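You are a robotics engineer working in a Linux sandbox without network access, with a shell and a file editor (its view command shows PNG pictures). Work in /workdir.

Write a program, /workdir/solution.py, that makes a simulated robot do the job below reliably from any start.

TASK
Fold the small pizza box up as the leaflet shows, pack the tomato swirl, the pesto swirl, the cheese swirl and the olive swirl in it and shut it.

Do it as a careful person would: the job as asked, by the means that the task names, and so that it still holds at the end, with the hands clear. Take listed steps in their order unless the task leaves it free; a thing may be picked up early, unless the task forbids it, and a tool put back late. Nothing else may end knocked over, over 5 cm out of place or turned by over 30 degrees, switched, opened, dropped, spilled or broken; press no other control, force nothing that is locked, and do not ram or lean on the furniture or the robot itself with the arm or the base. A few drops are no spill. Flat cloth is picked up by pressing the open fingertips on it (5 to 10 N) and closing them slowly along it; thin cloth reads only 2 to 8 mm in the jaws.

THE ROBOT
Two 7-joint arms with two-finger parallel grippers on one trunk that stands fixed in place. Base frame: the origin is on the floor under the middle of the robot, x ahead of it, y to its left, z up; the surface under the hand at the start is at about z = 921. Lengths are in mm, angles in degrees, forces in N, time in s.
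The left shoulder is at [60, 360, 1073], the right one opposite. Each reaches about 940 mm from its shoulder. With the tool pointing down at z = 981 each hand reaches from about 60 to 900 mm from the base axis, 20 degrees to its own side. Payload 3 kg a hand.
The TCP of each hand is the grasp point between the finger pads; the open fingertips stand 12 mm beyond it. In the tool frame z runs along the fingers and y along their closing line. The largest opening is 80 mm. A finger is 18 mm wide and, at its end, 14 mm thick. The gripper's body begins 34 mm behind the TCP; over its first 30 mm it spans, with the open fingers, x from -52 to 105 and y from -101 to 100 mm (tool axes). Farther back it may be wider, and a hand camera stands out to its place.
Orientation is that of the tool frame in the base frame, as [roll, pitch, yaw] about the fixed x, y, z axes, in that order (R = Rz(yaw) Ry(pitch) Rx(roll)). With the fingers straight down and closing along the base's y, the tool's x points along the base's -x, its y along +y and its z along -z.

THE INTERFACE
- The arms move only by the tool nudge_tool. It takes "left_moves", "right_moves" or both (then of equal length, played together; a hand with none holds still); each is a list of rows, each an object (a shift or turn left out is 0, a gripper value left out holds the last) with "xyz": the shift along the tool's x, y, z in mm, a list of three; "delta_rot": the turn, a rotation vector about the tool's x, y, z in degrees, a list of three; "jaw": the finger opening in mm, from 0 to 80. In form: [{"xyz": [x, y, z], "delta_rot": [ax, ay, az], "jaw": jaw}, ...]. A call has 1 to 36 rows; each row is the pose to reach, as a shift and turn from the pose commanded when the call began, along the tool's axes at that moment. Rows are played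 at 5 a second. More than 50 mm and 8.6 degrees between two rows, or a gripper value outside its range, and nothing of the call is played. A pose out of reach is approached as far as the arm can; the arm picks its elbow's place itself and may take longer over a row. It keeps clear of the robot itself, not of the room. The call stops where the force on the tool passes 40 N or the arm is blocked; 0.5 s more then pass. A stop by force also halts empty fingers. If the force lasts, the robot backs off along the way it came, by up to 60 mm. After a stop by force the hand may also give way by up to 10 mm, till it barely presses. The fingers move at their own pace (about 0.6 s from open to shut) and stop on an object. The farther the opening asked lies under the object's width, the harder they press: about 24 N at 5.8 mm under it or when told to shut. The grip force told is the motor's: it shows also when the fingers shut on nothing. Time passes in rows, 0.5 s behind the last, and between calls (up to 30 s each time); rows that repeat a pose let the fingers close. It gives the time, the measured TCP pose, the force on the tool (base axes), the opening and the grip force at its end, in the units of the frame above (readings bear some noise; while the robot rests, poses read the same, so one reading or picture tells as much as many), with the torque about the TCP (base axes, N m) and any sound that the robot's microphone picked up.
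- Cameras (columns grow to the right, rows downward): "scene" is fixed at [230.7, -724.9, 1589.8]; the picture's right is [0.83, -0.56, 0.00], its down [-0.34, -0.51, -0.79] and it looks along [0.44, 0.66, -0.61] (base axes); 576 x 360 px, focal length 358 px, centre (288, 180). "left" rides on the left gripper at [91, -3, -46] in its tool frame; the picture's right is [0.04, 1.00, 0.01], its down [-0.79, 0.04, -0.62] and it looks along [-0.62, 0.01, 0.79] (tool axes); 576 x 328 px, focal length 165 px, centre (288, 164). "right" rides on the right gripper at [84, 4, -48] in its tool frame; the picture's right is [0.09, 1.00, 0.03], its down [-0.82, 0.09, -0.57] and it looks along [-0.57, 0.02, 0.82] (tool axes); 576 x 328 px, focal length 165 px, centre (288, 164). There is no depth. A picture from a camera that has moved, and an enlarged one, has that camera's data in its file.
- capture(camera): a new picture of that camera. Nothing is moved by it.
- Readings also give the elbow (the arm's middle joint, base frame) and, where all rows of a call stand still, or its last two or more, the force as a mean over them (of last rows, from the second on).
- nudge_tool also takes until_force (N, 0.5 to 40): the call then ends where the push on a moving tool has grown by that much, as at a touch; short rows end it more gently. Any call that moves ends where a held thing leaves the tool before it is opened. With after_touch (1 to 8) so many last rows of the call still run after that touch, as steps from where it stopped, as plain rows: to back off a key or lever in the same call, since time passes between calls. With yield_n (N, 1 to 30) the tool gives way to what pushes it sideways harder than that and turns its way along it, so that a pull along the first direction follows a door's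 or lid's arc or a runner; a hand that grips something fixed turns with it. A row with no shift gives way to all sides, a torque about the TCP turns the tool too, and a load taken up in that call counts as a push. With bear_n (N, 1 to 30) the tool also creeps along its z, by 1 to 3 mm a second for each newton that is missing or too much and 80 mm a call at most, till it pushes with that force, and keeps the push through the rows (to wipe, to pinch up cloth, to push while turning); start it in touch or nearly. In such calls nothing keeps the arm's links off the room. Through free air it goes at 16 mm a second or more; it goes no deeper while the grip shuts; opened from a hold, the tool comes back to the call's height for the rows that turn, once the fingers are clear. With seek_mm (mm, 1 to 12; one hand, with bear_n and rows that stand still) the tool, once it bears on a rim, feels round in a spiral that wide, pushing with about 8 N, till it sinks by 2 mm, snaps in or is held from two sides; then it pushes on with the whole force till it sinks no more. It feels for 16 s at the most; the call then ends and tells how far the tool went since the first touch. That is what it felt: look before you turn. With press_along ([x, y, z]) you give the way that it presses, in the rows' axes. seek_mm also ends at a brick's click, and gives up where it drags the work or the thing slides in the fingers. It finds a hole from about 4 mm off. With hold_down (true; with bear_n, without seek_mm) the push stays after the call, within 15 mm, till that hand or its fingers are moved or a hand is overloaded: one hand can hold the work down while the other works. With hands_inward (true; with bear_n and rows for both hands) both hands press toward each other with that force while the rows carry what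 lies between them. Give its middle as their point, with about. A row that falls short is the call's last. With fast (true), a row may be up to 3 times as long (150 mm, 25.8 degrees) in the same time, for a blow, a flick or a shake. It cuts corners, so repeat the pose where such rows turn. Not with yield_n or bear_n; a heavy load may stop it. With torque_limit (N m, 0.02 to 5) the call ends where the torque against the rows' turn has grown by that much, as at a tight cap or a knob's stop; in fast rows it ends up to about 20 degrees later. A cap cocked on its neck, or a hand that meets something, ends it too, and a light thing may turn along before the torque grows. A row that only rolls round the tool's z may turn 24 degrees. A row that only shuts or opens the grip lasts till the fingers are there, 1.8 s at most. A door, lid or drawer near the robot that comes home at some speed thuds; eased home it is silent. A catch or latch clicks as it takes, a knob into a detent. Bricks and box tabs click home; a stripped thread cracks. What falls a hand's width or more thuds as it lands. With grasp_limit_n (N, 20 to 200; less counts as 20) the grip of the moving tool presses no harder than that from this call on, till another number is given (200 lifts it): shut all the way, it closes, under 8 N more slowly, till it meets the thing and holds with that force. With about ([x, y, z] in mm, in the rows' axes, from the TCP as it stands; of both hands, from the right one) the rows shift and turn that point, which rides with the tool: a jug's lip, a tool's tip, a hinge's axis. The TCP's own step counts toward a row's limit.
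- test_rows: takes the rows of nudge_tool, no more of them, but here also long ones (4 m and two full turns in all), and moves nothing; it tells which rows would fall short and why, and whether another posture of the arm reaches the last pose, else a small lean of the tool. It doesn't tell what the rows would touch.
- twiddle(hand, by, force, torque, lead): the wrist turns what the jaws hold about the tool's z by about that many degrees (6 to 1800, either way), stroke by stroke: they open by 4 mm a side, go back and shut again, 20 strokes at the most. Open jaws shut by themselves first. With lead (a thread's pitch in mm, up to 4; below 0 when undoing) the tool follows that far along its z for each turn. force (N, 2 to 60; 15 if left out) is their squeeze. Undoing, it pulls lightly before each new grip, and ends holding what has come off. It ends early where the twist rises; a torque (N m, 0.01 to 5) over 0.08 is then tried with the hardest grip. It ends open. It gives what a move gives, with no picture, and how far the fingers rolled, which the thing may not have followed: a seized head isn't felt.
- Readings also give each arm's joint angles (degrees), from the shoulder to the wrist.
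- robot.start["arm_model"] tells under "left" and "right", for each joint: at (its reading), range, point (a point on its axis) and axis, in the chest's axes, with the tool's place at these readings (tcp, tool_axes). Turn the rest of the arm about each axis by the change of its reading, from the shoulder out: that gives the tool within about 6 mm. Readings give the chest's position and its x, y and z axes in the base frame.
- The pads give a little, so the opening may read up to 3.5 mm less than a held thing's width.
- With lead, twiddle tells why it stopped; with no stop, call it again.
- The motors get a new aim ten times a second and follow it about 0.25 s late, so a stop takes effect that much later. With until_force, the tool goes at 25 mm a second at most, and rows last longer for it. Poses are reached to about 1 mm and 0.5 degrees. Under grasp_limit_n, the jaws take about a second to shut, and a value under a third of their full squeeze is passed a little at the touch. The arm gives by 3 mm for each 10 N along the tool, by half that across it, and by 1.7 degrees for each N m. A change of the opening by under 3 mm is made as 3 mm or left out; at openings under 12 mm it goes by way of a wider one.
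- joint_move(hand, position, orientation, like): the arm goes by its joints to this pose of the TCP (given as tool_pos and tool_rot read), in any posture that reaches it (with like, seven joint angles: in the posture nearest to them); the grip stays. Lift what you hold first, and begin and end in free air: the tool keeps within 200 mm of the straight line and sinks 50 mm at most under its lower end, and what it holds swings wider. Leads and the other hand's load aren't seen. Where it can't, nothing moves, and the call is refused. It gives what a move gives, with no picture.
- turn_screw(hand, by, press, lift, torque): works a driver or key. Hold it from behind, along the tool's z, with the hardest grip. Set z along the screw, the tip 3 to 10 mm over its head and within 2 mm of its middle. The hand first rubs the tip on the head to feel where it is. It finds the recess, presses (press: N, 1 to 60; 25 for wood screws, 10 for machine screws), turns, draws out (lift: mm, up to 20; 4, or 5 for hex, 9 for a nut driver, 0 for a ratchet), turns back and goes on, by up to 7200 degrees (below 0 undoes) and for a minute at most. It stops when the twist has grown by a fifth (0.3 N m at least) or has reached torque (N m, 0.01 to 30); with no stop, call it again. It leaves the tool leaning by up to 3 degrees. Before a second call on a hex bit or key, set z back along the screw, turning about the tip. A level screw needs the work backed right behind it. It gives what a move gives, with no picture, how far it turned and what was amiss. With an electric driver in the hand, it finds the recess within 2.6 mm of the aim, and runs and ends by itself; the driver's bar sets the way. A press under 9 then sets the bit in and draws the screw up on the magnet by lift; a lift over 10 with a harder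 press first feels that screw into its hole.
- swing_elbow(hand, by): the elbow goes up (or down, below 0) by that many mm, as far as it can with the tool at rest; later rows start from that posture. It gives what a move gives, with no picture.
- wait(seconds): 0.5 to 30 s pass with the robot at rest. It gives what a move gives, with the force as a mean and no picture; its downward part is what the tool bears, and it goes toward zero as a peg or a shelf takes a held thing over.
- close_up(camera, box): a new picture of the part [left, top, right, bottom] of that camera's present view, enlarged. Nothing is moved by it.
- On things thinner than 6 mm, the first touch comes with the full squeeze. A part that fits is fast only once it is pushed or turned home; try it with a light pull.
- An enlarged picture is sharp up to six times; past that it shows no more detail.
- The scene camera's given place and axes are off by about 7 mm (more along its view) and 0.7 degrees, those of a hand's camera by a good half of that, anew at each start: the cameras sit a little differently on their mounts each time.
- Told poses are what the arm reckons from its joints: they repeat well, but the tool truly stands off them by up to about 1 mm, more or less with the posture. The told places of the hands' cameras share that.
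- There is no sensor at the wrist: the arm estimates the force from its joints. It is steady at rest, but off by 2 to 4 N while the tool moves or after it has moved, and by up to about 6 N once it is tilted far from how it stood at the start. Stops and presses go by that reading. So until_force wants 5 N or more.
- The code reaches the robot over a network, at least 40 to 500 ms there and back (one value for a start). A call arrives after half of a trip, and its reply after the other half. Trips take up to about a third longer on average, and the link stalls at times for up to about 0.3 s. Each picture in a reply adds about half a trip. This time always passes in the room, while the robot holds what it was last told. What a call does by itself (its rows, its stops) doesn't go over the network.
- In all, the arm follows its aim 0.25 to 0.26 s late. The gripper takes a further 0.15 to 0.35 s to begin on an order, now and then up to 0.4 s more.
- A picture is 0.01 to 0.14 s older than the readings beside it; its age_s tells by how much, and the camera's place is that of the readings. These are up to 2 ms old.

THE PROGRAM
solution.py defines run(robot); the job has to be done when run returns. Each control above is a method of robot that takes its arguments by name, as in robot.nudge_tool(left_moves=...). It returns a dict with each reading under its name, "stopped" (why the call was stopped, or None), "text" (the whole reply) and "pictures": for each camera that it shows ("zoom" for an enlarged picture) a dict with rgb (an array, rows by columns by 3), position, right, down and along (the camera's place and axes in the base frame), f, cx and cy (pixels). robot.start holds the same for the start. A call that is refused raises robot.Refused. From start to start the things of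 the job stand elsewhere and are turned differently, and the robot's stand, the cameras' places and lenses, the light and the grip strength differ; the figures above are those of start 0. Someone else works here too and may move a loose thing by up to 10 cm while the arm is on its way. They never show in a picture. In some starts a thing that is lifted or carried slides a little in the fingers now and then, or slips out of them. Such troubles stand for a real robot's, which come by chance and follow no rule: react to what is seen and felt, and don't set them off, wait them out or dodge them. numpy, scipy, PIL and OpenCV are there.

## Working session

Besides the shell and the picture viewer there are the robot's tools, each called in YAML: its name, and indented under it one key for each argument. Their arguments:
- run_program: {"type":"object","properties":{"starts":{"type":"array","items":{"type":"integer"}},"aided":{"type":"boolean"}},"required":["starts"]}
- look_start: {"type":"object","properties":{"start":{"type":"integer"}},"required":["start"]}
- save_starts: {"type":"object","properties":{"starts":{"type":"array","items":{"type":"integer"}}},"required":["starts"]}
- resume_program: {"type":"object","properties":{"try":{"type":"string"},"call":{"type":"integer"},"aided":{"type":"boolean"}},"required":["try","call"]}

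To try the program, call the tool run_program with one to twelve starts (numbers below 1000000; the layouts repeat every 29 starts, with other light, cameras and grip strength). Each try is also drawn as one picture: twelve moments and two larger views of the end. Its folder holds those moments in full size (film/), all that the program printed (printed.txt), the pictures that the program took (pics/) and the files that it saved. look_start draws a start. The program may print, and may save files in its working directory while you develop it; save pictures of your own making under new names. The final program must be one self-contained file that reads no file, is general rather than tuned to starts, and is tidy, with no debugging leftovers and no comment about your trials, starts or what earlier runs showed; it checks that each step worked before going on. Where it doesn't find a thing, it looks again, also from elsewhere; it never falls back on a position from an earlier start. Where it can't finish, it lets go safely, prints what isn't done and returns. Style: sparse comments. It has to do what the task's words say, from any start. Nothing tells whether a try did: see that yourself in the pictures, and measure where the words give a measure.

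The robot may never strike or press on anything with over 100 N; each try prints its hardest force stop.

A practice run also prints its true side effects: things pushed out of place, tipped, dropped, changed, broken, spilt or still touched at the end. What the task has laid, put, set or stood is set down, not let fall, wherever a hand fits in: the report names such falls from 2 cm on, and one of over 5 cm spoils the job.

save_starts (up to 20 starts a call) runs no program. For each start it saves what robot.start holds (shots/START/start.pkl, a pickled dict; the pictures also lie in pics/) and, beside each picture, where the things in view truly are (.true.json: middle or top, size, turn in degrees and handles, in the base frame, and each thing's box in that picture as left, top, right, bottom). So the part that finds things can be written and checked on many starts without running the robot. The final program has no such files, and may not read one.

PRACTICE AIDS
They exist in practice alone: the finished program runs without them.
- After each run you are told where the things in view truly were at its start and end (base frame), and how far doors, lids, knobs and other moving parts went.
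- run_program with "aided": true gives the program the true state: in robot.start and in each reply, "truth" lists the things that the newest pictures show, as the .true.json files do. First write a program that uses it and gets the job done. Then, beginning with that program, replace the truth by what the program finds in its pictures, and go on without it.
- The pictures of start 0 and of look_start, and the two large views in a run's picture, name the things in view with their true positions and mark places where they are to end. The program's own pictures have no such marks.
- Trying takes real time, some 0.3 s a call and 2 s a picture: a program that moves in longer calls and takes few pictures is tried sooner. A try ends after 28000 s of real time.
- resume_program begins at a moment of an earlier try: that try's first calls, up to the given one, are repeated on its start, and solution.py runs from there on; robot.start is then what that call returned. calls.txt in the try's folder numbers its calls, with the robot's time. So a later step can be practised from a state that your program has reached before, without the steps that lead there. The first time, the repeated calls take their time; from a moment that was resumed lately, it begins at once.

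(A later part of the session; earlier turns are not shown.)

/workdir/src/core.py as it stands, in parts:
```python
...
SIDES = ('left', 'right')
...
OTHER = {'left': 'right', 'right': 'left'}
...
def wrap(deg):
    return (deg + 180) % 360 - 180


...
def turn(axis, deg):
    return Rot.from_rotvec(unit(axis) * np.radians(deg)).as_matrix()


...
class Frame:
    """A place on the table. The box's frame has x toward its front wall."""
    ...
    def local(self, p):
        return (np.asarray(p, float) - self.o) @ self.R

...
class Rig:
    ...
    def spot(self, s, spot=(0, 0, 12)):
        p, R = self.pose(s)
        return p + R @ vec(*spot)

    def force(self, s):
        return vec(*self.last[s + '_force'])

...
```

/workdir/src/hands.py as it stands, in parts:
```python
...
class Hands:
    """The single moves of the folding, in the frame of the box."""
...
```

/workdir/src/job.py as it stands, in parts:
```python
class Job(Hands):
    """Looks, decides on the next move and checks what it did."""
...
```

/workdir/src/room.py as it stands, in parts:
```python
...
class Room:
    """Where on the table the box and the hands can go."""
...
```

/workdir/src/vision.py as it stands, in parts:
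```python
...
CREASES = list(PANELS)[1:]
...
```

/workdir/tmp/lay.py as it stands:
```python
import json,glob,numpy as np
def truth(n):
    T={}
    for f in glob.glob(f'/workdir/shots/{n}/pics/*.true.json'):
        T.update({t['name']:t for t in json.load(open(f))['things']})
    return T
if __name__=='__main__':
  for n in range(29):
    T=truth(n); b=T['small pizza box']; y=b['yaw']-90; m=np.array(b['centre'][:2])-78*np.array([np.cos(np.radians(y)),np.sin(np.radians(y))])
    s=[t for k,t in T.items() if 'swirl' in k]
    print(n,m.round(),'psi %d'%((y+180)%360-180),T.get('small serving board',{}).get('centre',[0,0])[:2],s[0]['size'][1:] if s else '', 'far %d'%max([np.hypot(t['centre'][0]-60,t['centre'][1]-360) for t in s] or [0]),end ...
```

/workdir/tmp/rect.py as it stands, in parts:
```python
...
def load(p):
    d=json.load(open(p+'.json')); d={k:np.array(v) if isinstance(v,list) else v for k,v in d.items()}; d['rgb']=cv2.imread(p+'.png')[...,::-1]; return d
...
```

```bash
cd /workdir && cat src/job.py && cat src/dev.py && cat src/aid.py
```

```text
class Job(Hands):
    """Looks, decides on the next move and checks what it did."""

    def __init__(self, robot):
        super().__init__(robot)
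        self.mounts = dict.fromkeys((*SIDES, 'scene'), np.zeros(6))
        self.card_tint = dict.fromkeys(self.mounts, .3)
        self.room = None
        self.focus = -78
        self.doubt = 8
        self.kept = []

    def snap(self, camera):
        picture = self.robot.capture(camera=camera)['pictures'][camera]
        hand = (*self.rig.pose(camera), self.rig.last[camera + '_opening']) if camera in SIDES else None
        return picture, camera, hand

    def view(self, shot, pastry=False):
        picture, camera, hand = shot
        return View(picture, self.box.o[2], camera, hand, self.mounts[camera], pastry * self.card_tint[camera])

    def fit_box(self, views, place, moved=(), search=0):
        """The match, place and crease angles that best explain the views, from a guess."""
        def bodies(q):
            return [Frame(q[:3], q[3]).world(b) for b in folded(q[4:])]

        angles = list(self.angles.values())
        for span in (search, search / 5) if search else ():
            steps = np.linspace(-span, span, 15)
            place = best_place(views, folded(angles), place.o[2], place.o[0] + steps, place.o[1] + steps,
                               place.yaw + steps / 3)
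        spread = [12, 12, self.doubt, 5] + [12 if c in moved else 2 * (a > 8) for c, a in self.angles.items()]
        q, _, match = fit_outline(views, bodies, [*place.o, place.yaw, *angles], spread)
        for i in map(CREASES.index, moved):
            trials = np.tile(q, (35, 1))
            trials[:, 4 + i] = np.arange(0, 140, 4)
            q = max(trials, key=lambda t: sum(v.agreement(bodies(t)) for v in views) - abs(t[4 + i] - angles[i]))
        if moved:
            q, _, match = fit_outline(views, bodies, q, spread, (5, 3, 2.5))
        return match.mean(), Frame(q[:3], wrap(q[3])), dict(zip(CREASES, q[4:]))

    def survey(self, moved=()):
        """Finds the box, and at first the rest of the scene, from high above the table."""
        for shift in (0, 70, -70):
            shots = []
            for left, right, yaw, lean in (((420, 230), (420, -230), 0, 25), ((550, 200), (510, -300), -30, 5)):
                self.travel({s: (vec(x, y + shift, 1250), down(a, X, lean), 80)
                             for s, (x, y), a in (('left', left, 0), ('right', right, yaw))})
                shots += [self.snap(s) for s in SIDES]
            views = [self.view(shot) for shot in shots + [self.snap('scene')]]
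            if not self.room:
                edge = find_table_edge(views[:4], self.box.o[2])
                swirls = find_swirls([self.view(shot, True) for shot in shots], edge, 4)
                if len(swirls) < 4 or distance(swirls, swirls.mean(0)).max() > 190:
                    continue
                self.room = Room(edge, find_posts(views[:4], edge), swirls.mean(0))
            place = best_place(views, folded(self.angles.values()), self.box.o[2],
                               np.arange(300, 900, 25), np.arange(-500, 250, 25), np.arange(0, 360, 10))
            match, *found = max((self.fit_box(views, p, moved, 35)
                                 for p in (place, Frame(place.world((-156, 0, 0)), place.yaw + 180))),
                                key=lambda f: f[0])
            self.note('survey', match, self.room.edge.o, self.room.board, self.room.posts.n, self.room.posts.maxes)
            if match > .35:
                self.box, self.angles = found
                return
        raise Failed('the box or the swirls are not to be seen')

    def viewpoints(self):
        line = turn(Z, np.clip(wrap(2 * self.box.yaw) / 2, -45, 20)) @ Y
        middle = self.box.world((self.focus, 0, 190))
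        for s in SIDES:
            p = middle + 115 * SIGN[s] * line
            middle += within_reach(s, p, 735) - p
        return {s: (middle + 88 * k * line, down(heading(-k * line), k * line, 8), 80) for s, k in SIGN.items()}

    def look(self, *moved):
        """Measures the box anew, above all the creases named."""
        for _ in range(4):
            aimed = self.box
            self.travel(self.viewpoints())
            views = [self.view(self.snap(s)) for s in SIDES]
            found = self.fit_box(views, aimed, moved)
            for search in (35, 150):
                if found[0] < .72:
                    found = max(found, self.fit_box(views, aimed, moved, search), key=lambda f: f[0])
            self.seen(found, moved)
            if found[0] < (.4 if self.doubt else .55):
                self.survey(moved)
                continue
            _, self.box, self.angles = found
            if distance(aimed.o, self.box.o) < 60:
                return
        raise Failed('the box cannot be measured')

    def attempt(self, move, *args, expect=None):
        """Makes a move, gets the hands free if it goes wrong, and looks at what came of it."""
        try:
            move(*args)
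            worked = True
        except Failed as trouble:
            print('A move failed:', trouble)
            self.note('failed', look=True)
            self.get_clear()
            worked = False
        self.angles.update(expect or {})
        self.look(*expect or ())
        return worked

    def get_clear(self):
        g = self.rig
        g.carrying = False
        for _ in range(3):
            g.cmd = {s: g.pose(s) for s in SIDES}
            jaws = {s: max(g.last[s + '_opening'], 64) if g.last[s + '_opening'] > .8 else None for s in SIDES}
            if g.go({s: [(*g.cmd[s], jaws[s])] * 5 + [self.lifted(s)] for s in SIDES}, mm=20):
                break

    def feel_height(self, *sides):
        g, b, heights = self.rig, self.box, []
        for s in sides:
            spots = b.world(grid((-230, -115, 0), (0,), (CARD,)))
            p = spots[np.minimum(self.room.ease(s, spots[:, :2]), self.room.depth(spots) - 60).argmax()]
            reach = 6 + 4 * self.doubt
            self.travel({s: (p + Z * (12 + reach), down(0), 0), OTHER[s]: self.aside(OTHER[s], Frame(p, 0))})
            if g.go({s: [(p + Z * (12 - reach), down(0))]}, mm=2.5, until_force=7):
                raise Failed('the table is not where it was seen')
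            heights.append(g.spot(s)[2] - CARD)
            self.let_go(s)
        self.note('height', heights)
        b.o[2] = np.mean(heights)

    def calibrate(self):
        """Finds how the hands' cameras sit by viewing the flat blank from all round."""
        b, shots = self.box, []
        for s in SIDES:
            p = within_reach(s, b.world((-60, 0, 0)), 660)
            for i, (swing, z, lean) in enumerate(((90, 152, 0), (0, 230, 10), (-90, 152, -5), (-175, 220, 0))):
                yaw = heading(p - SHOULDER[s]) + swing * SIGN[s]
                pose = p + Z * z, down(yaw, turn(Z, yaw) @ X, lean), 80
                (self.rig.fly if i else self.travel)({s: pose, OTHER[s]: self.aside(OTHER[s], Frame(p + 50 * Y * -SIGN[s], 0))})
                shots.append(self.snap(s))
        views = [self.view(shot) for shot in shots]
        flat, part = folded(self.angles.values()), {'left': slice(3, 9), 'right': slice(9, 15)}
        q, _, match = fit_outline(views, lambda q: [Frame((*q[:2], b.o[2]), q[2]).world(body) for body in flat],
                                  [*b.o[:2], b.yaw] + [0] * 12, [10, 10, 3] + [3, 3, 5, .4, .4, .4] * 2,
                                  mounts=lambda q, view: q[part[view.side]])
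        self.note('calibrated', q, match * 100)
        if match.min() > .55:
            self.mounts.update({s: q[part[s]] for s in SIDES})
            self.doubt = 0
            card = b.world(grid(range(-80, 81, 20), range(-80, 81, 20), (CARD,)))
            for s in SIDES:
                self.card_tint[s] = np.median(mean_seen([v for v in views if v.side == s], lambda v: v.tint, card))

    def off(self, goal):
        return distance(self.box.o, goal.o) + 3 * abs(wrap(self.box.yaw - goal.yaw))

    def lay_out(self):
        """Slides the blank to where both hands can work on it."""
        self.survey()
        for _ in range(3):
            before = self.box
            self.feel_height('right')
            self.doubt = .01
            self.look()
            if self.off(before) < 40:
                break
        goal = self.room.stage('tray')
        for _ in range(14):
            if self.off(goal) > 18:
                way = self.room.route(self.box, goal)
                spots, count = self.room.stroke(way)
                self.note('stroke', goal.o, goal.yaw, spots.ravel(), way[max(count - 1, 0)], len(way))
                if count > 1:
                    self.attempt(self.slide, way[1:count], dict(zip(SIDES, spots)))
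                else:
                    step = 90 * unit(goal.world((-78, 0, 0))[:2] - self.box.world((-78, 0, 0))[:2])
                    self.attempt(self.slide, [way[0] + (*step, 0)], {'right': vec(-60, 0)})
            elif self.doubt:
                self.feel_height(*SIDES)
                self.attempt(self.calibrate)
            else:
                self.focus = -20
                return
        raise Failed('the blank would not go to its place')

    def bring(self, goal):
        for _ in range(3):
            if self.off(goal) > 18:
                self.attempt(self.carry, 'left', goal)

    def crease(self, name, target, limit, fold, pry=None):
        """Folds past the target, by as much as the card has been springing back, until the crease rests there."""
        over = 0
        for _ in range(6):
            now = self.angles[name]
            if now > target - 5 or (over == limit and now > target - 20):
                return
            if pry and now < 9:
                self.attempt(self.pry, *pry(), expect={name: 17})
                continue
            over = min(limit, max(target / np.median(self.kept or .62), over + 6 * (now > target - 20)))
            if self.attempt(*fold(), now, over, expect={name: over * np.median(self.kept or .6)}):
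                self.kept += [self.angles[name] / over] * int(.42 < self.angles[name] / over < .85)
        if self.angles[name] < target - 10:
            raise Failed('the %s will not stay folded' % name)

    def raise_flaps(self, flaps):
        """Each flap: its crease, target, limit, and what gives the arguments of its folding and its prying."""
        for name, *_, pry in flaps:
            for _ in range(3):
                if self.angles[name] < 9:
                    self.attempt(self.pry, *pry(), expect={name: 17})
        for flap in flaps:
            self.crease(*flap)

    def fold_sides(self):
        def side(s, k):
            hinge, out = vec(0, 86.5 * k, 0), Y * k
            return (s + ' side', 83, 142,
                    lambda: (self.fold_over, s, self.presser((0, -40 * k), -out, 8), hinge, out, 42),
                    lambda: (s, self.presser((0, -43 * k), -out, 20 if self.angles[OTHER[s] + ' side'] < 40 else 10),
                             hinge, out, 51, 0))

        self.raise_flaps([side(s, k) for s, k in SIGN.items()])

    def fold_ears(self):
        for end, name, target, limit in ((1, ' front ear', 83, 155), (-1, ' back ear', 97, 170)):
            for s in SIDES:
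                self.crease(s + name, target, limit, lambda: (self.push_ear, s, end))

    def fold_front(self):
        self.rig.clicks = 0
        for _ in range(6):
            if self.angles['front'] < 28:
                self.attempt(self.lift_front, 'right', expect={'front': 47})
                continue
            self.attempt(self.roll_front, 'right', expect={
                'front': 90, 'top': 80, 'inner': 100, 'left side': 89, 'right side': 89,
                'left front ear': 90, 'right front ear': 90})
            if self.rig.clicks and self.angles['front'] > 80:
                self.attempt(self.press_front, 'right')
                return
        raise Failed('the tabs did not click home')

    def fold_lid(self):
        def wing(s, k):
            out = Y * k
            return (s + ' wing', 97, 172,
                    lambda: (self.fold_over, s, self.presser((-195, -42 * k), -out, 8), vec(-262, 82.2 * k, 0), out, 34),
                    lambda: (s, self.presser((-215, -42 * k), -out, 20 if self.angles[OTHER[s] + ' wing'] < 40 else 10),
                             vec(-252, 82.2 * k, 0), out, 42.3, -15 * k))

        flap = ('flap', 72, 150,
                lambda: (self.fold_over, 'left', self.presser((-190, 0), X, 8), vec(-315.8, 0, 0), -X, 34),
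                lambda: ('left', self.presser((-185, 18), X, 18), vec(-315.8, -19, 0), -X, 41.7, -105))
        self.focus = -190
        self.bring(self.room.stage('wings'))
        self.raise_flaps([flap] + [wing(s, k) for s, k in SIGN.items()])

    def fit_swirl(self, views, guess):
        """(x, y, foot, width, height) of a swirl, and each view's match."""
        q, _, match = fit_outline(views, lambda q: [bun(*q)], guess, [8, 8, 6, 4, 1.5])
        return q, match

    def see_swirls(self, spot):
        z, views = self.box.o[2], []
        yaw = heading(spot - SHOULDER['left'])
        for k in (1, -1):
            p = within_reach('left', vec(*spot[:2], z + 165) + turn(Z, yaw) @ vec(10, 35 * k, 0), 735)
            self.travel({'left': (p, down(yaw - 15 * k), 80), 'right': self.aside('right', self.box, Frame(p, 0))})
            views.append(self.view(self.snap('left'), True))
        fits = [self.fit_swirl(views, (*p[:2], z + 9, 53, 25.5)) for p in find_swirls(views, self.room.edge, 6)]
        self.note('swirls', *[np.r_[q, m * 100] for q, m in fits])
        return [(q, views) for q, match in fits
                if match.mean() > .45 and 40 < q[3] < 66 and q[2] < z + 24 and distance(q, spot) < 230]

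    def grasp_for(self, swirl, others):
        """The turn of the hand that leaves the fingers the most room."""
        p, width = vec(*swirl[:2], swirl[2] + 9), swirl[3]
        back = unit((SHOULDER['left'] - p) * (1, 1, 0))
        lean = np.clip((distance(p, SHOULDER['left']) - 765) / 3.6, 0, 25)
        card = np.vstack([np.linspace(b, np.roll(b, 1, axis=0), 20).reshape(-1, 3)
                          for b in folded(self.angles.values())])
        things = np.vstack([self.box.world(card[card[:, 2] > 20])] + [bun(*q) for q in others])

        def room(yaw):
            near = np.abs((things - p) @ turn(Z, yaw))[:, :2] - (0, width / 2 + 13)
            return min(12, np.linalg.norm(np.maximum(np.abs(near) - (9, 7), 0), axis=1).min())

        turned = max(range(-85, 86, 5), key=lambda a: room(heading(-back) + a) - abs(a) * (1 + lean / 4) / 40)
        return p, down(heading(-back) + turned, back, lean), lean

    def holds(self, view, body):
        return lookup(view.yellow, view.project(body * .7 + body.mean(0) * .3)).mean() > .7

    def transfer(self, swirl, views, others, spot):
        """Takes a swirl with a light squeeze and sets it down at a spot of the tray."""
        g, s = self.rig, 'left'
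        p, R, _ = self.grasp_for(swirl, others)
        self.travel({s: (p + Z * 80, R, 80)})
        swirl, match = self.fit_swirl(views + [self.view(self.snap(s), True)], swirl)
        self.note('hover', swirl, match * 100)
        if match[-1] < .4:
            return
        p, R, lean = self.grasp_for(swirl, others)
        p, width = p - 12 * R[:, 2], swirl[3]
        g.fly({s: (p + Z * 45, R, width + 11)})
        self.work(s, [(p, R)], mm=8)
        self.work(s, [(p, R, width - 6)] * 6)
        self.note('grip', g.last[s + '_opening'], g.last[s + '_gripper_force'])
        in_hand = (bun(*swirl) - p) @ R

        def at(z):
            return self.box.pose((*spot, z), down(45))

        g.fly({s: self.lifted(s, 80)})
        for _ in range(3):
            self.work(s, g.sweep(s, g.cmd[s], at(80), 20), mm=25)
            shot, aimed = self.snap(s), self.box
            body = g.pose(s)[0] + in_hand @ g.pose(s)[1].T
            if not self.holds(self.view(shot, True), body):
                print('A swirl has left the fingers.')
                return
            views = [self.view(shot), self.view(self.snap('right'))]
            views[0].hide(body * 1.2 - body.mean(0) * .2)
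            found = self.fit_box(views, aimed)
            if found[0] < .5:
                found = max(found, self.fit_box(views, aimed, search=150), key=lambda f: f[0])
            self.seen(found, ())
            if found[0] > .5:
                self.box = found[1]
            if self.off(aimed) < 12:
                break
        floor = CARD + 10 + width / 2 * sin(lean)
        g.carrying = True
        g.go({s: [at(70), at(floor + 3), at(floor)]}, mm=8)
        g.carrying = False
        self.note('set', look=True)
        self.work(s, [(*g.cmd[s], width + 5)] * 5 + [self.lifted(s, 60)], mm=12)

    def pack(self):
        places = [self.room.board]
        self.bring(self.room.stage('pack', self.box))
        for _ in range(12):
            swirls = []
            for place in places:
                if len(swirls) < 4:
                    for q, views in self.see_swirls(place):
                        swirls += [(q, views)] * all(distance(q, known) > 30 for known, _ in swirls)
            half = max([q[3] for q, _ in swirls], default=54) / 2
            free, loose = list(mirrored((half + 4, half + 4), (-half - 4, half + 4))), []
            for q, views in swirls:
                at = self.box.local(q[:3])[:2]
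                if np.abs(at).min() > half - 4 and np.abs(at).max() < 76 - half:
                    free = [spot for spot in free if (spot * at).min() < 0]
                else:
                    loose.append((q, views))
            if not free:
                return
            if loose:
                q, views = min(loose, key=lambda item: distance(item[0], self.box.o))
                others = [other for other, _ in swirls if other is not q]
                spot = max(free, key=lambda spot: distance(self.box.world((*spot, 0)), self.room.board))
                try:
                    self.transfer(q, views, others, spot)
                except Failed as trouble:
                    print('A move failed:', trouble)
                    self.get_clear()
            between = (self.box.o + self.room.board) / 2
            places = [self.box.o, self.room.board, between, between - 200 * X, self.room.board + 150 * Y]
        raise Failed('not all four swirls are in the box')

    def swing_lid(self):
        self.lift_lid('left')
        self.lower_lid('left')
        self.tuck_flap('left')

    def shut(self):
        self.look()
        self.bring(self.room.stage('lid', self.box))
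        self.focus = 0
        self.attempt(self.swing_lid, expect={'back': 89, 'lid': 91, 'flap': 90})
        if self.angles['back'] + self.angles['lid'] < 172:
            raise Failed('the lid stands open')


def run(robot):
    job = Job(robot)
    steps = [('laying out the blank', job.lay_out), ('the sides', job.fold_sides), ('the ears', job.fold_ears),
             ('the front wall', job.fold_front), ('the wings and flap', job.fold_lid),
             ('packing the swirls', job.pack), ('shutting the lid', job.shut)]
    for i, (_, step) in enumerate(steps):
        try:
            step()
        except (Failed, robot.Refused) as trouble:
            job.get_clear()
            print('Stopped: %s. Not done: %s.' % (trouble, ', '.join(name for name, _ in steps[i:])))
            return
    print('The box is folded, packed and shut.')

np.set_printoptions(precision=1, suppress=True, linewidth=200)
PIV = {'back wall': (0, 91.6), 'front wall': (0, -91.6), 'inner wall': (0, -149.6), 'left back ear': (-112.7, 88.3), 'right back ear': (112.7, 88.3),
       'left front ear': (-112.7, -88.3), 'right front ear': (112.7, -88.3), 'left lid wing': (-82.8, 229.3), 'right lid wing': (81.6, 229.3),
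       'left side': (-86.5, 0), 'right side': (86.5, 0), 'lid': (0, 142.7), 'lid flap': (0, 315.8), 'wall top': (0, -142.5)}
def things(r):
    t = r.get('truth') or []
    if isinstance(t, dict): t = t.get('things', t)
    return {x['name'].replace('small pizza box ', ''): x for x in t}
def true_frame(r, flat=True):
    T = things(r); b = T['small pizza box']
    A = [(0, 0)]; B = [b['centre'][:2]]
    for n, p in PIV.items():
        if n in T and (flat or n in ('back wall', 'front wall', 'left side', 'right side')): A.append(p); B.append(T[n]['pivot'][:2])
    A = np.array(A, float); B = np.array(B, float)
    a = A - A.mean(0); c = B - B.mean(0)
    yaw = np.degrees(np.arctan2((a[:, 0] * c[:, 1] - a[:, 1] * c[:, 0]).sum(), (a * c).sum())) if len(A) > 2 else b['yaw']
    R = turn(Z, yaw)
    return np.append(B.mean(0) - R[:2, :2] @ A.mean(0), b['foot_top_z'][0]), R
def show(g, tag='', cam='scene', box=None):
    r = g.robot.close_up(camera=cam, box=box) if box else g.robot.capture(camera=cam)
    T = things(r); b = T.get('small pizza box', {})
    print('##', tag, g.last.get('time_s'), b.get('centre'), b.get('yaw'), b.get('tilt') or '', *['%s %.0f' % (''.join(w[0] for w in n.split()) + n[-1], t['now']) for n, t in sorted(T.items()) if 'now' in t and n in PIV and abs(t['now']) > 1.5])
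    return r
def pix(c, P):
    q = P - c['position']; z = q @ c['along']
    return np.array([c['cx'] + c['f'] * (q @ c['right']) / z, c['cy'] + c['f'] * (q @ c['down']) / z])
def zoom(g, P, tag='', w=200):
    c = g.scene; u = pix(c, P); h = w * 0.625
    u = np.clip(u, [w / 2, h / 2], [576 - w / 2, 360 - h / 2])
    return show(g, tag, 'scene', [int(u[0] - w / 2), int(u[1] - h / 2), int(u[0] + w / 2), int(u[1] + h / 2)])


def _locate(self, tag=''):
    r = show(self.rig, tag)
    o, B = true_frame(r, self.flat)
    self.box = Frame(o, wrap(rotvec(B)[2] - 90))
    self.box.o[2] += 0.4
def _note(self, tag, *a, look=False):
    g = self.rig
    print(' ', tag, (g.last['stopped'] or '')[:40], *[np.array(x) for x in a], *[f"| {s[0]} {self.box.local(g.spot(s))} F {g.force(s) @ self.box.R}" for s in SIDES], *[l for l in g.last['text'].split('\n') if 'sound' in l or 'click' in l])
    if look: show(g, tag)
Folder.locate = _locate; Folder.note = _note; Folder.flat = True
def between(a,b,n=None):
    d=wrap(b.yaw-a.yaw); n=n or int(max(abs(d)/5,norm(b.o-a.o)/20))+1
    return [Frame(a.o+(b.o-a.o)*t,a.yaw+d*t) for t in np.arange(1,n+1)/n]
def guarded(fn):
    def run(robot):
        f=Folder(robot); f.flat=False
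        try: fn(f)
        except Failed as e:
            print('FAILED',str(e)[:150]); f.note('fail',look=True)
            print(*[l for l in f.rig.last['text'].split('\n') if 'joint a' in l or 'reach' in l or 'elbow' in l or 'back' in l or 'way' in l],sep='\n')
    return run
```

```bash
cd /workdir && ls runs | tail -5 && ls runs/051* && head -20 runs/051*/calls.txt && head -5 runs/040*/calls.txt && tail -3 runs/040*/calls.txt && cat tmp/f2.py && cat tmp/t3.py && cat src/clash.py && nproc
```

```text
051_start2910
051_start2915
051_start2926
051_start2928
052_start20
runs/051_start2902:
calls.txt
film
film.png
pics
printed.txt
solution.py
views.pkl

runs/051_start2908:
calls.txt
film
film.png
pics
printed.txt
solution.py
views.pkl

runs/051_start2910:
calls.txt
film
film.png
pics
printed.txt
solution.py
views.pkl

runs/051_start2915:
calls.txt
film
film.png
pics
printed.txt
solution.py

runs/051_start2926:
calls.txt
film
film.png
pics
printed.txt
solution.py

runs/051_start2928:
calls.txt
film
film.png
pics
printed.txt
solution.py
views.pkl
==> runs/051_start2902/calls.txt <==
1 1.8 s nudge_tool
2 1.8 s capture
3 1.9 s capture
4 3.3 s nudge_tool
5 3.3 s capture
6 3.4 s capture
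7 3.5 s capture
8 5.7 s nudge_tool
9 8.2 s nudge_tool
10 8.3 s capture
11 11.7 s nudge_tool
12 11.8 s capture
13 14.9 s nudge_tool
14 15.0 s capture
15 18.2 s nudge_tool
16 18.3 s capture
17 23.1 s nudge_tool
18 25.6 s nudge_tool
19 28.7 s nudge_tool
20 30.5 s nudge_tool

==> runs/051_start2908/calls.txt <==
1 2.0 s nudge_tool
2 2.3 s capture
3 2.6 s capture
4 4.4 s nudge_tool
5 4.6 s capture
6 5.0 s capture
7 5.2 s capture
8 7.3 s nudge_tool
9 9.8 s nudge_tool
10 10.1 s capture
11 13.5 s nudge_tool
12 13.7 s capture
13 17.1 s nudge_tool
14 17.3 s capture
15 20.7 s nudge_tool
16 20.9 s capture
17 26.0 s nudge_tool
18 28.5 s nudge_tool
19 31.8 s nudge_tool
20 33.9 s nudge_tool

==> runs/051_start2910/calls.txt <==
1 1.7 s nudge_tool
2 2.0 s capture
3 2.5 s capture
4 4.4 s nudge_tool
5 4.8 s capture
6 5.2 s capture
7 5.8 s capture
8 8.1 s nudge_tool
9 10.8 s nudge_tool
10 11.1 s capture
11 14.7 s nudge_tool
12 15.1 s capture
13 18.7 s nudge_tool
14 19.0 s capture
15 22.7 s nudge_tool
16 23.0 s capture
17 28.2 s nudge_tool
18 30.8 s nudge_tool
19 34.1 s nudge_tool
20 36.1 s nudge_tool

==> runs/051_start2915/calls.txt <==
1 2.1 s nudge_tool
2 2.1 s capture
3 2.3 s capture
4 3.7 s nudge_tool
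5 3.8 s capture
6 3.9 s capture
7 4.0 s capture
8 6.8 s nudge_tool
9 9.4 s nudge_tool
10 9.5 s capture
11 12.1 s nudge_tool
12 12.2 s capture

==> runs/051_start2926/calls.txt <==
1 1.6 s nudge_tool
2 1.7 s capture
3 1.8 s capture
4 3.6 s nudge_tool
5 3.7 s capture
6 3.9 s capture
7 4.0 s capture
8 6.4 s nudge_tool
9 9.6 s nudge_tool
10 9.7 s capture

==> runs/051_start2928/calls.txt <==
1 1.6 s nudge_tool
2 1.9 s capture
3 2.2 s capture
4 3.9 s nudge_tool
5 4.1 s capture
6 4.4 s capture
7 4.7 s capture
8 7.8 s nudge_tool
9 11.0 s nudge_tool
10 11.3 s capture
11 15.5 s nudge_tool
12 15.7 s capture
13 19.1 s nudge_tool
14 19.4 s capture
15 22.8 s nudge_tool
16 23.0 s capture
17 28.1 s nudge_tool
18 31.1 s nudge_tool
19 34.3 s nudge_tool
20 36.2 s nudge_tool
1 0.1 s capture
2 3.4 s nudge_tool
3 5.5 s nudge_tool
4 8.5 s nudge_tool
5 9.9 s nudge_tool
296 616.7 s nudge_tool
297 622.3 s wait
298 622.5 s capture
import pickle,sys,time; sys.path.insert(0,'/workdir/tmp')
from lay import truth
for f in ['core','vision','room','hands','job','clash']: exec(open(f'/workdir/src/{f}.py').read())
np.set_printoptions(precision=0,suppress=True,linewidth=200)
class Fake:
    fake=1
    def __init__(self):
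        self.start=pickle.load(open('/workdir/shots/26/start.pkl','rb')); self.r=dict(self.start); self.t=0
        self.P={s:(vec(*self.r[s+'_tool_pos']),Rot.from_euler('xyz',self.r[s+'_tool_rot'],degrees=True).as_matrix()) for s in SIDES}
    def wait(self,seconds): self.t+=seconds; return self.r
    def nudge_tool(self,**k):
        for s in SIDES:
            self.r[s+'_opening']=3
            if s+'_moves' in k:
                m=k[s+'_moves']; p,R=self.P[s]; n=len(m)
                WORST['near']=min(WORST.get('near',999),*[distance(p+R@r['xyz'],SHOULDER[s]) for r in m])
                self.P[s]=(p+R@m[-1]['xyz'],R@Rot.from_rotvec(m[-1]['delta_rot'],degrees=True).as_matrix())
                self.r[s+'_tool_pos']=self.P[s][0]; self.r[s+'_tool_rot']=Rot.from_matrix(self.P[s][1]).as_euler('xyz',degrees=True)
        self.t+=n*.2+.8; self.r['text']=''
        return self.r
Hands.note=lambda *a,**k:None
LOG=[]
def fake_attempt(self,move,*args,expect=None):
    WORST.clear(); t=self.robot.t; move(*args); self.angles.update(expect or {}); self.travel(self.viewpoints())
    LOG.append((move.__name__+' '+(list(expect)[0] if expect else ''),dict(WORST),self.robot.t-t))
    if move.__name__=='roll_front': self.rig.clicks=2
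Job.attempt=fake_attempt; Job.look=lambda self:None
def whole(room,verbose=0):
    j=Job(Fake()); j.room=room; j.kept=[.6]; g=room.stage('tray'); j.box=Frame((*g.o[:2],921),g.yaw); j.focus=-20; j.travel(j.viewpoints()); LOG.clear()
    j.fold_sides(); j.fold_ears(); j.fold_front(); j.fold_lid(); j.shut()
    for n,w,t in LOG:
        bad=[k+' %.0f'%abs(w[k]) *1 if k in('reach','j7') else k+' %.0f'%w[k] for k,lim in dict(hand=8,arm=30,reach=-705,j7=-158,near=252).items() if w[k]<lim or verbose]
        if bad: print('   ',n,*bad,'t %.0f'%t if verbose else '')
def room_of(n):
    T=truth(n); st=pickle.load(open(f'/workdir/shots/{n}/start.pkl','rb')); z=T['small pizza box']['foot_top_z'][0]
    E=find_table_edge([View(st['pictures']['scene'],z)],z); S=np.array([t['centre'] for k,t in T.items() if 'swirl' in k])
    tw=T.get('pop-up socket tower',{}).get('centre') or E.world((420,E.local(S.mean(0))[1]-730,0))
    b=T['small pizza box']
    return Room(E,np.array([vec(*tw[:2])+42*vec(cos(a),sin(a)) for a in range(0,360,30)]),S.mean(0)),Frame(b['centre'],wrap(b['yaw']-90))
exec(open('/workdir/tmp/f2.py').read())
f=lambda F:np.r_[F.o[:2],F.yaw]
for n in (3,4,6,10,12,14,17,18,19,20,22,24):
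    r,b=room_of(n); S=r.stage('tray'); W=r.stage('wings'); P=r.stage('pack',W); L=r.stage('lid',P)
    c=lambda F,R:'%.0f'%r.clearance(placed(f(F)[None],R)).min()
    print(n,r.edge.o[0],'S',f(S),c(S,RIM),'W',f(W),c(W,WING_RIM),'P',f(P),c(P,LID_RIM),'L',f(L),c(L,LID_RIM))
    if n in (3,12,14,18,20): whole(r)
for n in range(29):
    r,b=room_of(n); S=r.stage('tray'); out=[]; t=time.time()
    for i in range(12):
        way=r.route(b,S); sp,c=r.stroke(way)
        if c<2: out.append('STUCK'); break
        out.append('%d(%.0f,%.0f)'%(c-1,r.clearance(placed(way[1:c],RIM)).min(),r.depth(placed(way[1:c],RIM)).min())); b=Frame((*way[c-1][:2],0),way[c-1][2])
        if c==len(way): break
    print(n,*out,end=' | ')

BOXES = [((-9, -14, -6), (9, 14, 12)), ((-11, -26, -34), (11, 26, -6)), ((-23, -100, -60), (23, 100, -34)), ((-31, -102, -104), (31, 102, -60)),
         ((-57, -25, -92), (-22, 25, -48)), ((22, -12, -95), (92, 12, -60)), ((85, -24, -85), (108, 24, -44)), ((-47, -47, -200), (47, 47, -104))]
def _pts():
    out = []
    for lo, hi in BOXES:
        ax = [np.linspace(a, b, int((b - a) / 12) + 2) for a, b in zip(lo, hi)]
        G = np.stack(np.meshgrid(*ax), -1).reshape(-1, 3)
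        out.append(G[((G == lo) | (G == hi)).sum(1) >= 2])
    return np.vstack(out)
HPTS = _pts()
def hand_gap(a, b):
    best = 1e9
    for (p, R), (q, Q) in ((a[:2], b[:2]), (b[:2], a[:2])):
        P = (HPTS @ R.T + p - q) @ Q
        for lo, hi in BOXES:
            d = np.maximum(np.array(lo) - P, P - np.array(hi))
            best = min(best, (np.linalg.norm(np.maximum(d, 0), axis=1) + np.minimum(d.max(1), 0)).min())
    return best
def arm_pts(s, p, R):
    S = vec(60, 360 * SIGN[s], 1073); z = R[:, 2]; top = p - 207 * z
    t = S - top; t = unit(t - z * (t @ z)); w = top + 88 * t
    d = norm(w - S); e = unit(w - S); a = (326.6**2 - 392.8**2 + d * d) / (2 * d); up = unit(Z - e * e[2])
    el = S + e * a + up * np.sqrt(max(0, 326.6**2 - a * a))
    lat = np.cross(z, t); f = unit(el - w)
    sp = [(w + f * r + lat * l, k) for r, l, k in ((0, 78, 52), (50, 75, 48), (100, 65, 45), (150, 45, 48), (200, 15, 58), (260, 0, 58), (320, 0, 62), (390, 0, 75), (0, 0, 50))]
    sp += [((w + top) / 2 - 25 * z, 52), (top - 35 * z, 48), (top + 20 * z, 46), (p - 130 * z, 48)]
    return np.array([c for c, k in sp]), np.array([k for c, k in sp]), d
def arm_gap(a, b):
    (A, ra, d), (B, rb, e) = arm_pts('left', *a[:2]), arm_pts('right', *b[:2])
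    best = (np.linalg.norm(A[:, None] - B[None], axis=2) - ra[:, None] - rb[None]).min()
    for C, r, (p, R) in ((A, ra, b[:2]), (B, rb, a[:2])):
        P = (C - p) @ R
        for lo, hi in BOXES:
            best = min(best, (np.linalg.norm(np.maximum(np.maximum(np.array(lo) - P, P - np.array(hi)), 0), axis=1) - r).min())
    return best, max(d, e)
WORST = {}
_go = Rig.go
def _checked(self, ways, mm=45, deg=8, **o):
    W = {s: self.dense(s, ways[s], mm, deg) if s in ways else [self.cmd[s]] for s in SIDES}
    n = max(len(w) for w in W.values()); G = []
    for i in range(0, n):
        a, b = (W[s][min(i, len(W[s]) - 1)] for s in SIDES)
        j7 = max(abs(self.wound(s, *x[:2])[0] - heading(x[0] - SHOULDER[s]) + 45 * SIGN[s]) for s, x in zip(SIDES, (a, b)))
        G.append((hand_gap(a, b) if norm(a[0] - b[0]) < 330 else 99, *arm_gap(a, b), j7, min((HPTS[HPTS[:, 2] < -30] @ x[1][2]).min() + x[0][2] for x in (a, b)), min(x[0][2] + 12 * x[1][2, 2] - np.abs(x[1][2, :2]) @ (9, 13.5 + (x[2] or 0 if len(x) > 2 else 0) / 2) for x in (a, b))))
    G = np.array(G)
    for k, v in dict(hand=G[:, 0].min(), arm=G[:, 1].min(), reach=-G[:, 2].max(), j7=-G[:, 3].max(), low=G[:, 4].min(), tip=G[:, 5].min()).items(): WORST[k] = min(WORST.get(k, 1e9), v)
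    if not getattr(self.robot, 'fake', 0) and (G[:, 0].min() < 5 or G[:, 1].min() < 20 or G[:, 3].max() > 160): print('   !! hand %.0f arm %.0f j7 %.0f t %s' % (G[:, 0].min(), G[:, 1].min(), G[:, 3].max(), self.last.get('time_s')))
    return _go(self, ways, mm, deg, **o)
Rig.go = _checked
2
```

```bash
cd /workdir && ls runs/051_start2902/pics | head -12 && cat runs/051_start2902/pics/$(ls runs/051_start2902/pics | grep json | head -1) && cat src/e23.py && cat tmp/lay.py && cat tmp/mont.py && python3 -c "
import json,glob
f=sorted(glob.glob('shots/26/pics/*scene*.true.json'))[0]; d=json.load(open(f)); 
t=d if isinstance(d,list) else d.get('things',d)
for x in t:
    if 'swirl' in x['name'] or x['name'] in('small pizza box','small pizza box lid') or 'board' in x['name']: print(x)
print([x['name'] for x in t])"; df -h /workdir | tail -1
```

```text
000_left.json
000_left.png
000_right.json
000_right.png
000_scene.json
000_scene.png
002_left.json
002_left.png
003_right.json
003_right.png
005_left.json
005_left.png
{"position": [501.0, 361.5, 1213.5], "right": [0.0392, 0.9989, 0.025], "down": [0.8333, -0.0466, 0.551], "along": [0.5515, -0.0007, -0.8342], "f": 188.1, "cx": 288.0, "cy": 164.0, "age_s": 0.05}
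import pickle
@guarded
def run(f):
    g=f.rig; robot=f.robot; D=[]; T=things(robot.start)
    def snap(s,tag):
        r=robot.capture(camera=s); D.append((tag,s,r['pictures'][s],g.pose(s) if s in SIDES else None,things(r))); T.update(things(r))
    for x,lean in ((420,25),(520,-5)):
        g.fly({'left':(vec(x,230,1250),down(-10,X,lean),80),'right':(vec(x,-230,1250),down(0,X,lean),80)})
        for s in SIDES: snap(s,'survey')
    snap('scene','survey')
    o,B=true_frame({'truth':[dict(t,name=k) for k,t in T.items()]}); b=f.box=Frame(o,wrap(rotvec(B)[2]-90))
    m=b.world((-60,0,0))
    for s in SIDES:
        t=OTHER[s]; mid=heading(m-g.shoulder[s])-45*SIGN[s]
        g.fly({t:(vec(450,m[1]+400*SIGN[t],1200),down(0),80)})
        for d,z,lean in ((135,140,0),(45,230,10),(-45,140,-5),(-135,230,0)):
            yaw=mid+d*SIGN[s]
            g.fly({s:(m+Z*z,down(yaw,turn(Z,yaw)@X,lean),80)}); snap(s,'calib')
        g.fly({s:(m+Z*40,down(0),0)})
        g.go({s:[(m+Z*5,down(0))]},mm=2.5,until_force=7); print('touch',g.spot(s)[2],o[2],g.force(s),g.last['stopped'])
        g.fly({s:(m+Z*250,down(0),80)})
    g.fly({'right':(vec(450,-400,1200),down(0),80)})
    S=[k for k in T if 'swirl' in k]; C=np.array([T[k]['centre'] for k in S]); c=C.mean(0); s='left'
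    for dx,dy,z,yaw in ((-40,70,130,-25),(-40,-70,130,25),(-20,0,70,0)):
        g.fly({s:(c+(dx,dy,z),down(yaw),80)}); snap(s,'swirl')
    pickle.dump(D,open('views.pkl','wb'))
    mode={49:1,53:3,54:6,56:20}[int(T[S[0]]['size'][0])]
    if int(T[S[0]]['size'][2])==23: mode=2 if c[0]<700 else 99
    for i in np.argsort(C[:,0])[[0,3]]:
        k=S[i]; d=T[k]['size'][0]; z0=T[k]['foot_top_z'][0]
        def room(y):
            e=down(y)[:2,1]*(d/2+14); return min(norm(C[i,:2]+e*q-C[j,:2]) for q in (1,-1) for j in range(4) if j!=i)
        yaw=max(range(-45,46,5),key=lambda y:min(room(y),48)-abs(y)*.01); R=down(yaw); p=vec(*C[i,:2],z0+9+12)
        g.fly({s:(p+Z*60,R,d+14)},{s:(p,R,d+14)})
        def say(t): print(k[:3],t,d,'open',g.last['left_opening'],'grip',g.last['left_gripper_force'],g.force(s),g.last['stopped'])
        if mode<10: g.go({s:[(p,R,d-mode)]*6})
        else: g.go({s:[(p,R,0)]*8},grasp_limit_n=20 if mode==20 else 200)
        say('grip %d'%mode)
        g.go({s:[(p+Z*100,R),(p+(-100,-150,100),R)]}); say('up'); snap(s,'held'); print(T[k]['centre'],T[k]['size'],g.pose(s)[0])
        g.go({s:[(p+Z*100,R),(p+Z*10,R),(p+Z*.5,R)]}); say('down'); g.go({s:[(p,R,d+12)]*4+[(p+Z*70,R)]})
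import json,glob,numpy as np
def truth(n):
    T={}
    for f in glob.glob(f'/workdir/shots/{n}/pics/*.true.json'):
        T.update({t['name']:t for t in json.load(open(f))['things']})
    return T
if __name__=='__main__':
  for n in range(29):
    T=truth(n); b=T['small pizza box']; y=b['yaw']-90; m=np.array(b['centre'][:2])-78*np.array([np.cos(np.radians(y)),np.sin(np.radians(y))])
    s=[t for k,t in T.items() if 'swirl' in k]
    print(n,m.round(),'psi %d'%((y+180)%360-180),T.get('small serving board',{}).get('centre',[0,0])[:2],s[0]['size'][1:] if s else '', 'far %d'%max([np.hypot(t['centre'][0]-60,t['centre'][1]-360) for t in s] or [0]),end=' |\n' if n%2 else ' | ')
import sys,cv2,numpy as np
def mont(files,out,cols=3,scale=1.0):
    ims=[cv2.imread(f) for f in files]
    h=max(i.shape[0] for i in ims); w=max(i.shape[1] for i in ims)
    o=[]
    for f,i in zip(files,ims):
        c=np.zeros((h,w,3),np.uint8); c[:i.shape[0],:i.shape[1]]=i
        cv2.putText(c,f.split('/')[-1][:-4],(4,16),0,0.5,(0,0,255),1)
        o.append(c)
    while len(o)%cols: o.append(np.zeros_like(o[0]))
    m=np.vstack([np.hstack(o[i:i+cols]) for i in range(0,len(o),cols)])
    if scale!=1: m=cv2.resize(m,None,fx=scale,fy=scale,interpolation=cv2.INTER_AREA if scale<1 else cv2.INTER_CUBIC)
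    cv2.imwrite(out,m)
if __name__=='__main__':
    mont(sys.argv[4:],sys.argv[1],int(sys.argv[2]),float(sys.argv[3]))
{'name': 'small pizza box', 'centre': [706.0, -223.0, 919.0], 'size': [173.0, 183.0, 3.0], 'yaw': 60.0, 'tilt': 0, 'foot_top_z': [917.0, 920.0], 'box': [276, 139, 365, 188]}
{'name': 'tomato swirl', 'centre': [759.0, 195.0, 940.0], 'size': [53.0, 53.0, 23.0], 'yaw': -152.0, 'tilt': 0, 'foot_top_z': [929.0, 952.0], 'box': [263, 249, 289, 274]}
{'name': 'pesto swirl', 'centre': [742.0, 267.0, 940.0], 'size': [53.0, 53.0, 23.0], 'yaw': -112.0, 'tilt': 0, 'foot_top_z': [929.0, 952.0], 'box': [265, 276, 293, 304]}
{'name': 'cheese swirl', 'centre': [852.0, 218.0, 940.0], 'size': [53.0, 53.0, 23.0], 'yaw': -30.0, 'tilt': 0, 'foot_top_z': [929.0, 952.0], 'box': [215, 253, 242, 277]}
{'name': 'olive swirl', 'centre': [851.0, 287.0, 940.0], 'size': [53.0, 53.0, 23.0], 'yaw': -65.0, 'tilt': 0, 'foot_top_z': [929.0, 952.0], 'box': [205, 278, 234, 305]}
{'name': 'small pizza box lid', 'centre': [506.0, -110.0, 919.0], 'moves': 'turns', 'axis': [0.49, 0.87, 0.0], 'pivot': [582.0, -153.0, 919.0], 'now': 0.0, 'shut_open': [90.0, 0.0], 'box': [349, 172, 441, 208]}
{'name': 'small serving board', 'centre': [785.0, 254.0, 923.0], 'size': [159.0, 202.0, 11.0], 'yaw': -82.0, 'tilt': 0, 'foot_top_z': [917.0, 929.0], 'box': [199, 257, 311, 324]}
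['small pizza box', 'tomato swirl', 'small pizza box inside', 'pesto swirl', 'cheese swirl', 'olive swirl', 'small pizza box left lid wing', 'small pizza box left back ear', 'small pizza box lid', 'small pizza box back wall', 'small pizza box lid flap', 'small pizza box right lid wing', 'small pizza box left side', 'small serving board', 'small pizza box right back ear', 'small pizza box right side']
/dev/vda        252G  1.8G   80G   3% /
```

```bash
cd /workdir && cat > src/aid2.py <<'EOF'

import pickle, time, base64, traceback
np.set_printoptions(precision=1, suppress=True, linewidth=250)
PIV = {'back wall': (0, 91.6), 'front wall': (0, -91.6), 'left side': (-86.5, 0), 'right side': (86.5, 0)}
TN = {'front': 'front wall', 'top': 'wall top', 'inner': 'inner wall', 'back': 'back wall', 'lid': 'lid', 'flap': 'lid flap'}
for _s in SIDES:
    TN.update({_s + ' side': OTHER[_s] + ' side', _s + ' front ear': OTHER[_s] + ' front ear', _s + ' back ear': OTHER[_s] + ' back ear', _s + ' wing': OTHER[_s] + ' lid wing'})
AB = {c: (''.join(w[0] for w in c.split()) if ' ' in c else c) for c in CREASES}
LOGF = open('log.txt', 'w')
RESUME = None
def things(r):
    t = r.get('truth') or []
    if isinstance(t, dict): t = t.get('things', t)
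    return {x['name'].replace('small pizza box ', ''): x for x in t}
class Proxy:
    def __init__(s, robot):
        s.r, s.n, s.start, s.Refused, s.T, s.fresh, s.t, s.shots = robot, 0, robot.start, robot.Refused, things(robot.start), {}, robot.start['time_s'], []
        s.last = robot.start
    def __getattr__(s, name):
        f = getattr(s.r, name)
        def call(**k):
            try: r = f(**k)
            except s.Refused as e:
                print(s.n, 'REFUSED', e, file=LOGF, flush=True); raise
            s.n += 1; s.t = r.get('time_s', s.t)
            if name in ('capture', 'close_up'):
                s.T.update(things(r)); s.fresh.update(things(r))
                s.shots.append((s.n, k['camera'], {x: s.last[x] for x in s.last if 'tool' in x or 'opening' in x}, things(r)))
            else:
                s.fresh = {}; s.last = r
                extra = [l for l in r['text'].split('\n') if 'heard' in l]
                if r['stopped'] or extra: print(s.n, '   !', r['stopped'], *extra, file=LOGF, flush=True)
            return r
        return call
def _log(self, *a): print(self.robot.n, '%.0f' % self.robot.t, *a, file=LOGF, flush=True)
def _tframe(T):
    if 'small pizza box' not in T: return None
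    b = T['small pizza box']; A = [(0, 0)]; B = [b['centre'][:2]]
    for n, p in PIV.items():
        if n in T: A.append(p); B.append(T[n]['pivot'][:2])
    A = np.array(A, float); B = np.array(B, float); a = A - A.mean(0); c = B - B.mean(0)
    yaw = np.degrees(np.arctan2((a[:, 0] * c[:, 1] - a[:, 1] * c[:, 0]).sum(), (a * c).sum())) if len(A) > 3 else b['yaw']
    return Frame(np.append(B.mean(0) - turn(Z, yaw)[:2, :2] @ A.mean(0), b['foot_top_z'][0]), wrap(yaw - 90))
def _state(self, box=None):
    T = self.robot.fresh; f = _tframe(T); box = box or self.box
    return ('true-est %s %.1f%s' % (box.local(f.o), wrap(f.yaw - box.yaw), ' tilt %s' % T['small pizza box']['tilt'] if T['small pizza box'].get('tilt') else '') if f else '')
def _note(self, tag, *a, look=False):
    g = self.rig; more = []
    if look and LOOKS:
        self.robot.capture(camera='scene'); T = self.robot.fresh
        more = ['|', _state(self)] + ['%s %.0f' % (AB[c], T[TN[c]]['now']) for c in CREASES if TN[c] in T and abs(T[TN[c]]['now']) > 1.5]
    _log(self, '  ', tag, *[np.round(np.array(x, float), 1) for x in a], *[f"| {s[0]} {self.box.local(g.spot(s))} F {(g.force(s) @ self.box.R).round()} j{g.last[s + '_opening']}" for s in SIDES if self.box.local(g.spot(s))[2] < 110], *more)
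def _seen(self, found, moved):
    m, f, A = found; T = self.robot.fresh
    _log(self, ' SEEN %.2f' % m, f.o, '%.1f' % f.yaw, _state(self, f),
         *['%s%s %.0f%s' % ('*' * (c in moved), AB[c], A[c], '/%.0f' % T[TN[c]]['now'] if TN[c] in T else '') for c in CREASES
           if c in moved or (abs(A[c] - T[TN[c]]['now']) > 4 if TN[c] in T else not T and A[c] > 8)])
Hands.note = _note; Job.seen = _seen
STATES = []
def _save(self, tag):
    STATES.append((self.robot.n, tag, dict(box=(self.box.o, self.box.yaw), angles=dict(self.angles), mounts=dict(self.mounts), card_tint=dict(self.card_tint),
        room=self.room and ((self.room.edge.o, self.room.edge.yaw), self.room.posts.data[:-1], self.room.board), focus=self.focus, doubt=self.doubt, kept=list(self.kept))))
    pickle.dump((STATES, self.robot.shots), open('states.pkl', 'wb'))
_attempt = Job.attempt
def _att(self, move, *args, **k):
    _save(self, move.__name__)
    _log(self, '>>', move.__name__, *[a if isinstance(a, str) else '%.0f' % a for a in args if np.isscalar(a)], *list(k.get('expect') or ())[:1])
    return _attempt(self, move, *args, **k)
Job.attempt = _att
_init = Job.__init__
def _ini(self, robot):
    _init(self, Proxy(robot)); Job.me = self
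    if RESUME:
        n, step, d = pickle.loads(base64.b64decode(RESUME)); self.robot.n = n
        d['box'] = Frame(*d['box']); r = d['room']; d['room'] = r and Room(Frame(*r[0]), r[1], r[2]); self.__dict__.update(d)
        for name in STEPS[:STEPS.index(step)]: setattr(self, name, lambda: None)
Job.__init__ = _ini
STEPS = ['lay_out', 'fold_sides', 'fold_ears', 'fold_front', 'fold_lid', 'pack', 'shut']
STOP = None; LOOKS = True
def _wrap(name):
    f = getattr(Job, name)
    def step(self):
        if STOP and STEPS.index(name) > STEPS.index(STOP): return
        _save(self, name); _log(self, '====', name); print(name, self.robot.n, '%.0f' % self.robot.t, end='; ')
        try: f(self)
        except Failed as e: _log(self, 'FAILED', e); raise
        except Exception: _log(self, traceback.format_exc()); raise
        finally: _save(self, 'end ' + name)
    setattr(Job, name, step)
for _n in STEPS: _wrap(_n)
_print = print
def print(*a, **k):
    _print(*a, **k)
    if 'file' not in k and 'end' not in k: _print('   PRINT', *a, file=LOGF, flush=True)
EOF
cat > dbg.sh <<'EOF'
#!/bin/bash
# dbg.sh [stop_step|-] [run_dir call step]
cd /workdir
cat src/core.py src/vision.py src/room.py src/hands.py src/job.py src/aid2.py > solution.py
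if [ -n "$1" ] && [ "$1" != "-" ]; then echo "STOP = '$1'" >> solution.py; fi
if [ -n "$2" ]; then python3 - "$2" "$3" "$4" >> solution.py <<'PY'
import sys,pickle,base64,glob
S,_=pickle.load(open(glob.glob(f'runs/{sys.argv[1]}*/states.pkl')[0],'rb'))
n=int(sys.argv[2]); d=[s for s in S if s[0]<=n][-1]
print('RESUME = %r'%base64.b64encode(pickle.dumps((n,sys.argv[3],d[2]))))
print('state from',d[0],d[1],file=sys.stderr)
PY
fi
[ -n "$EXTRA" ] && cat $EXTRA >> solution.py
python3 -m py_compile solution.py
EOF
chmod +x dbg.sh; ./dbg.sh fold_sides
```

```text
(no output)
```

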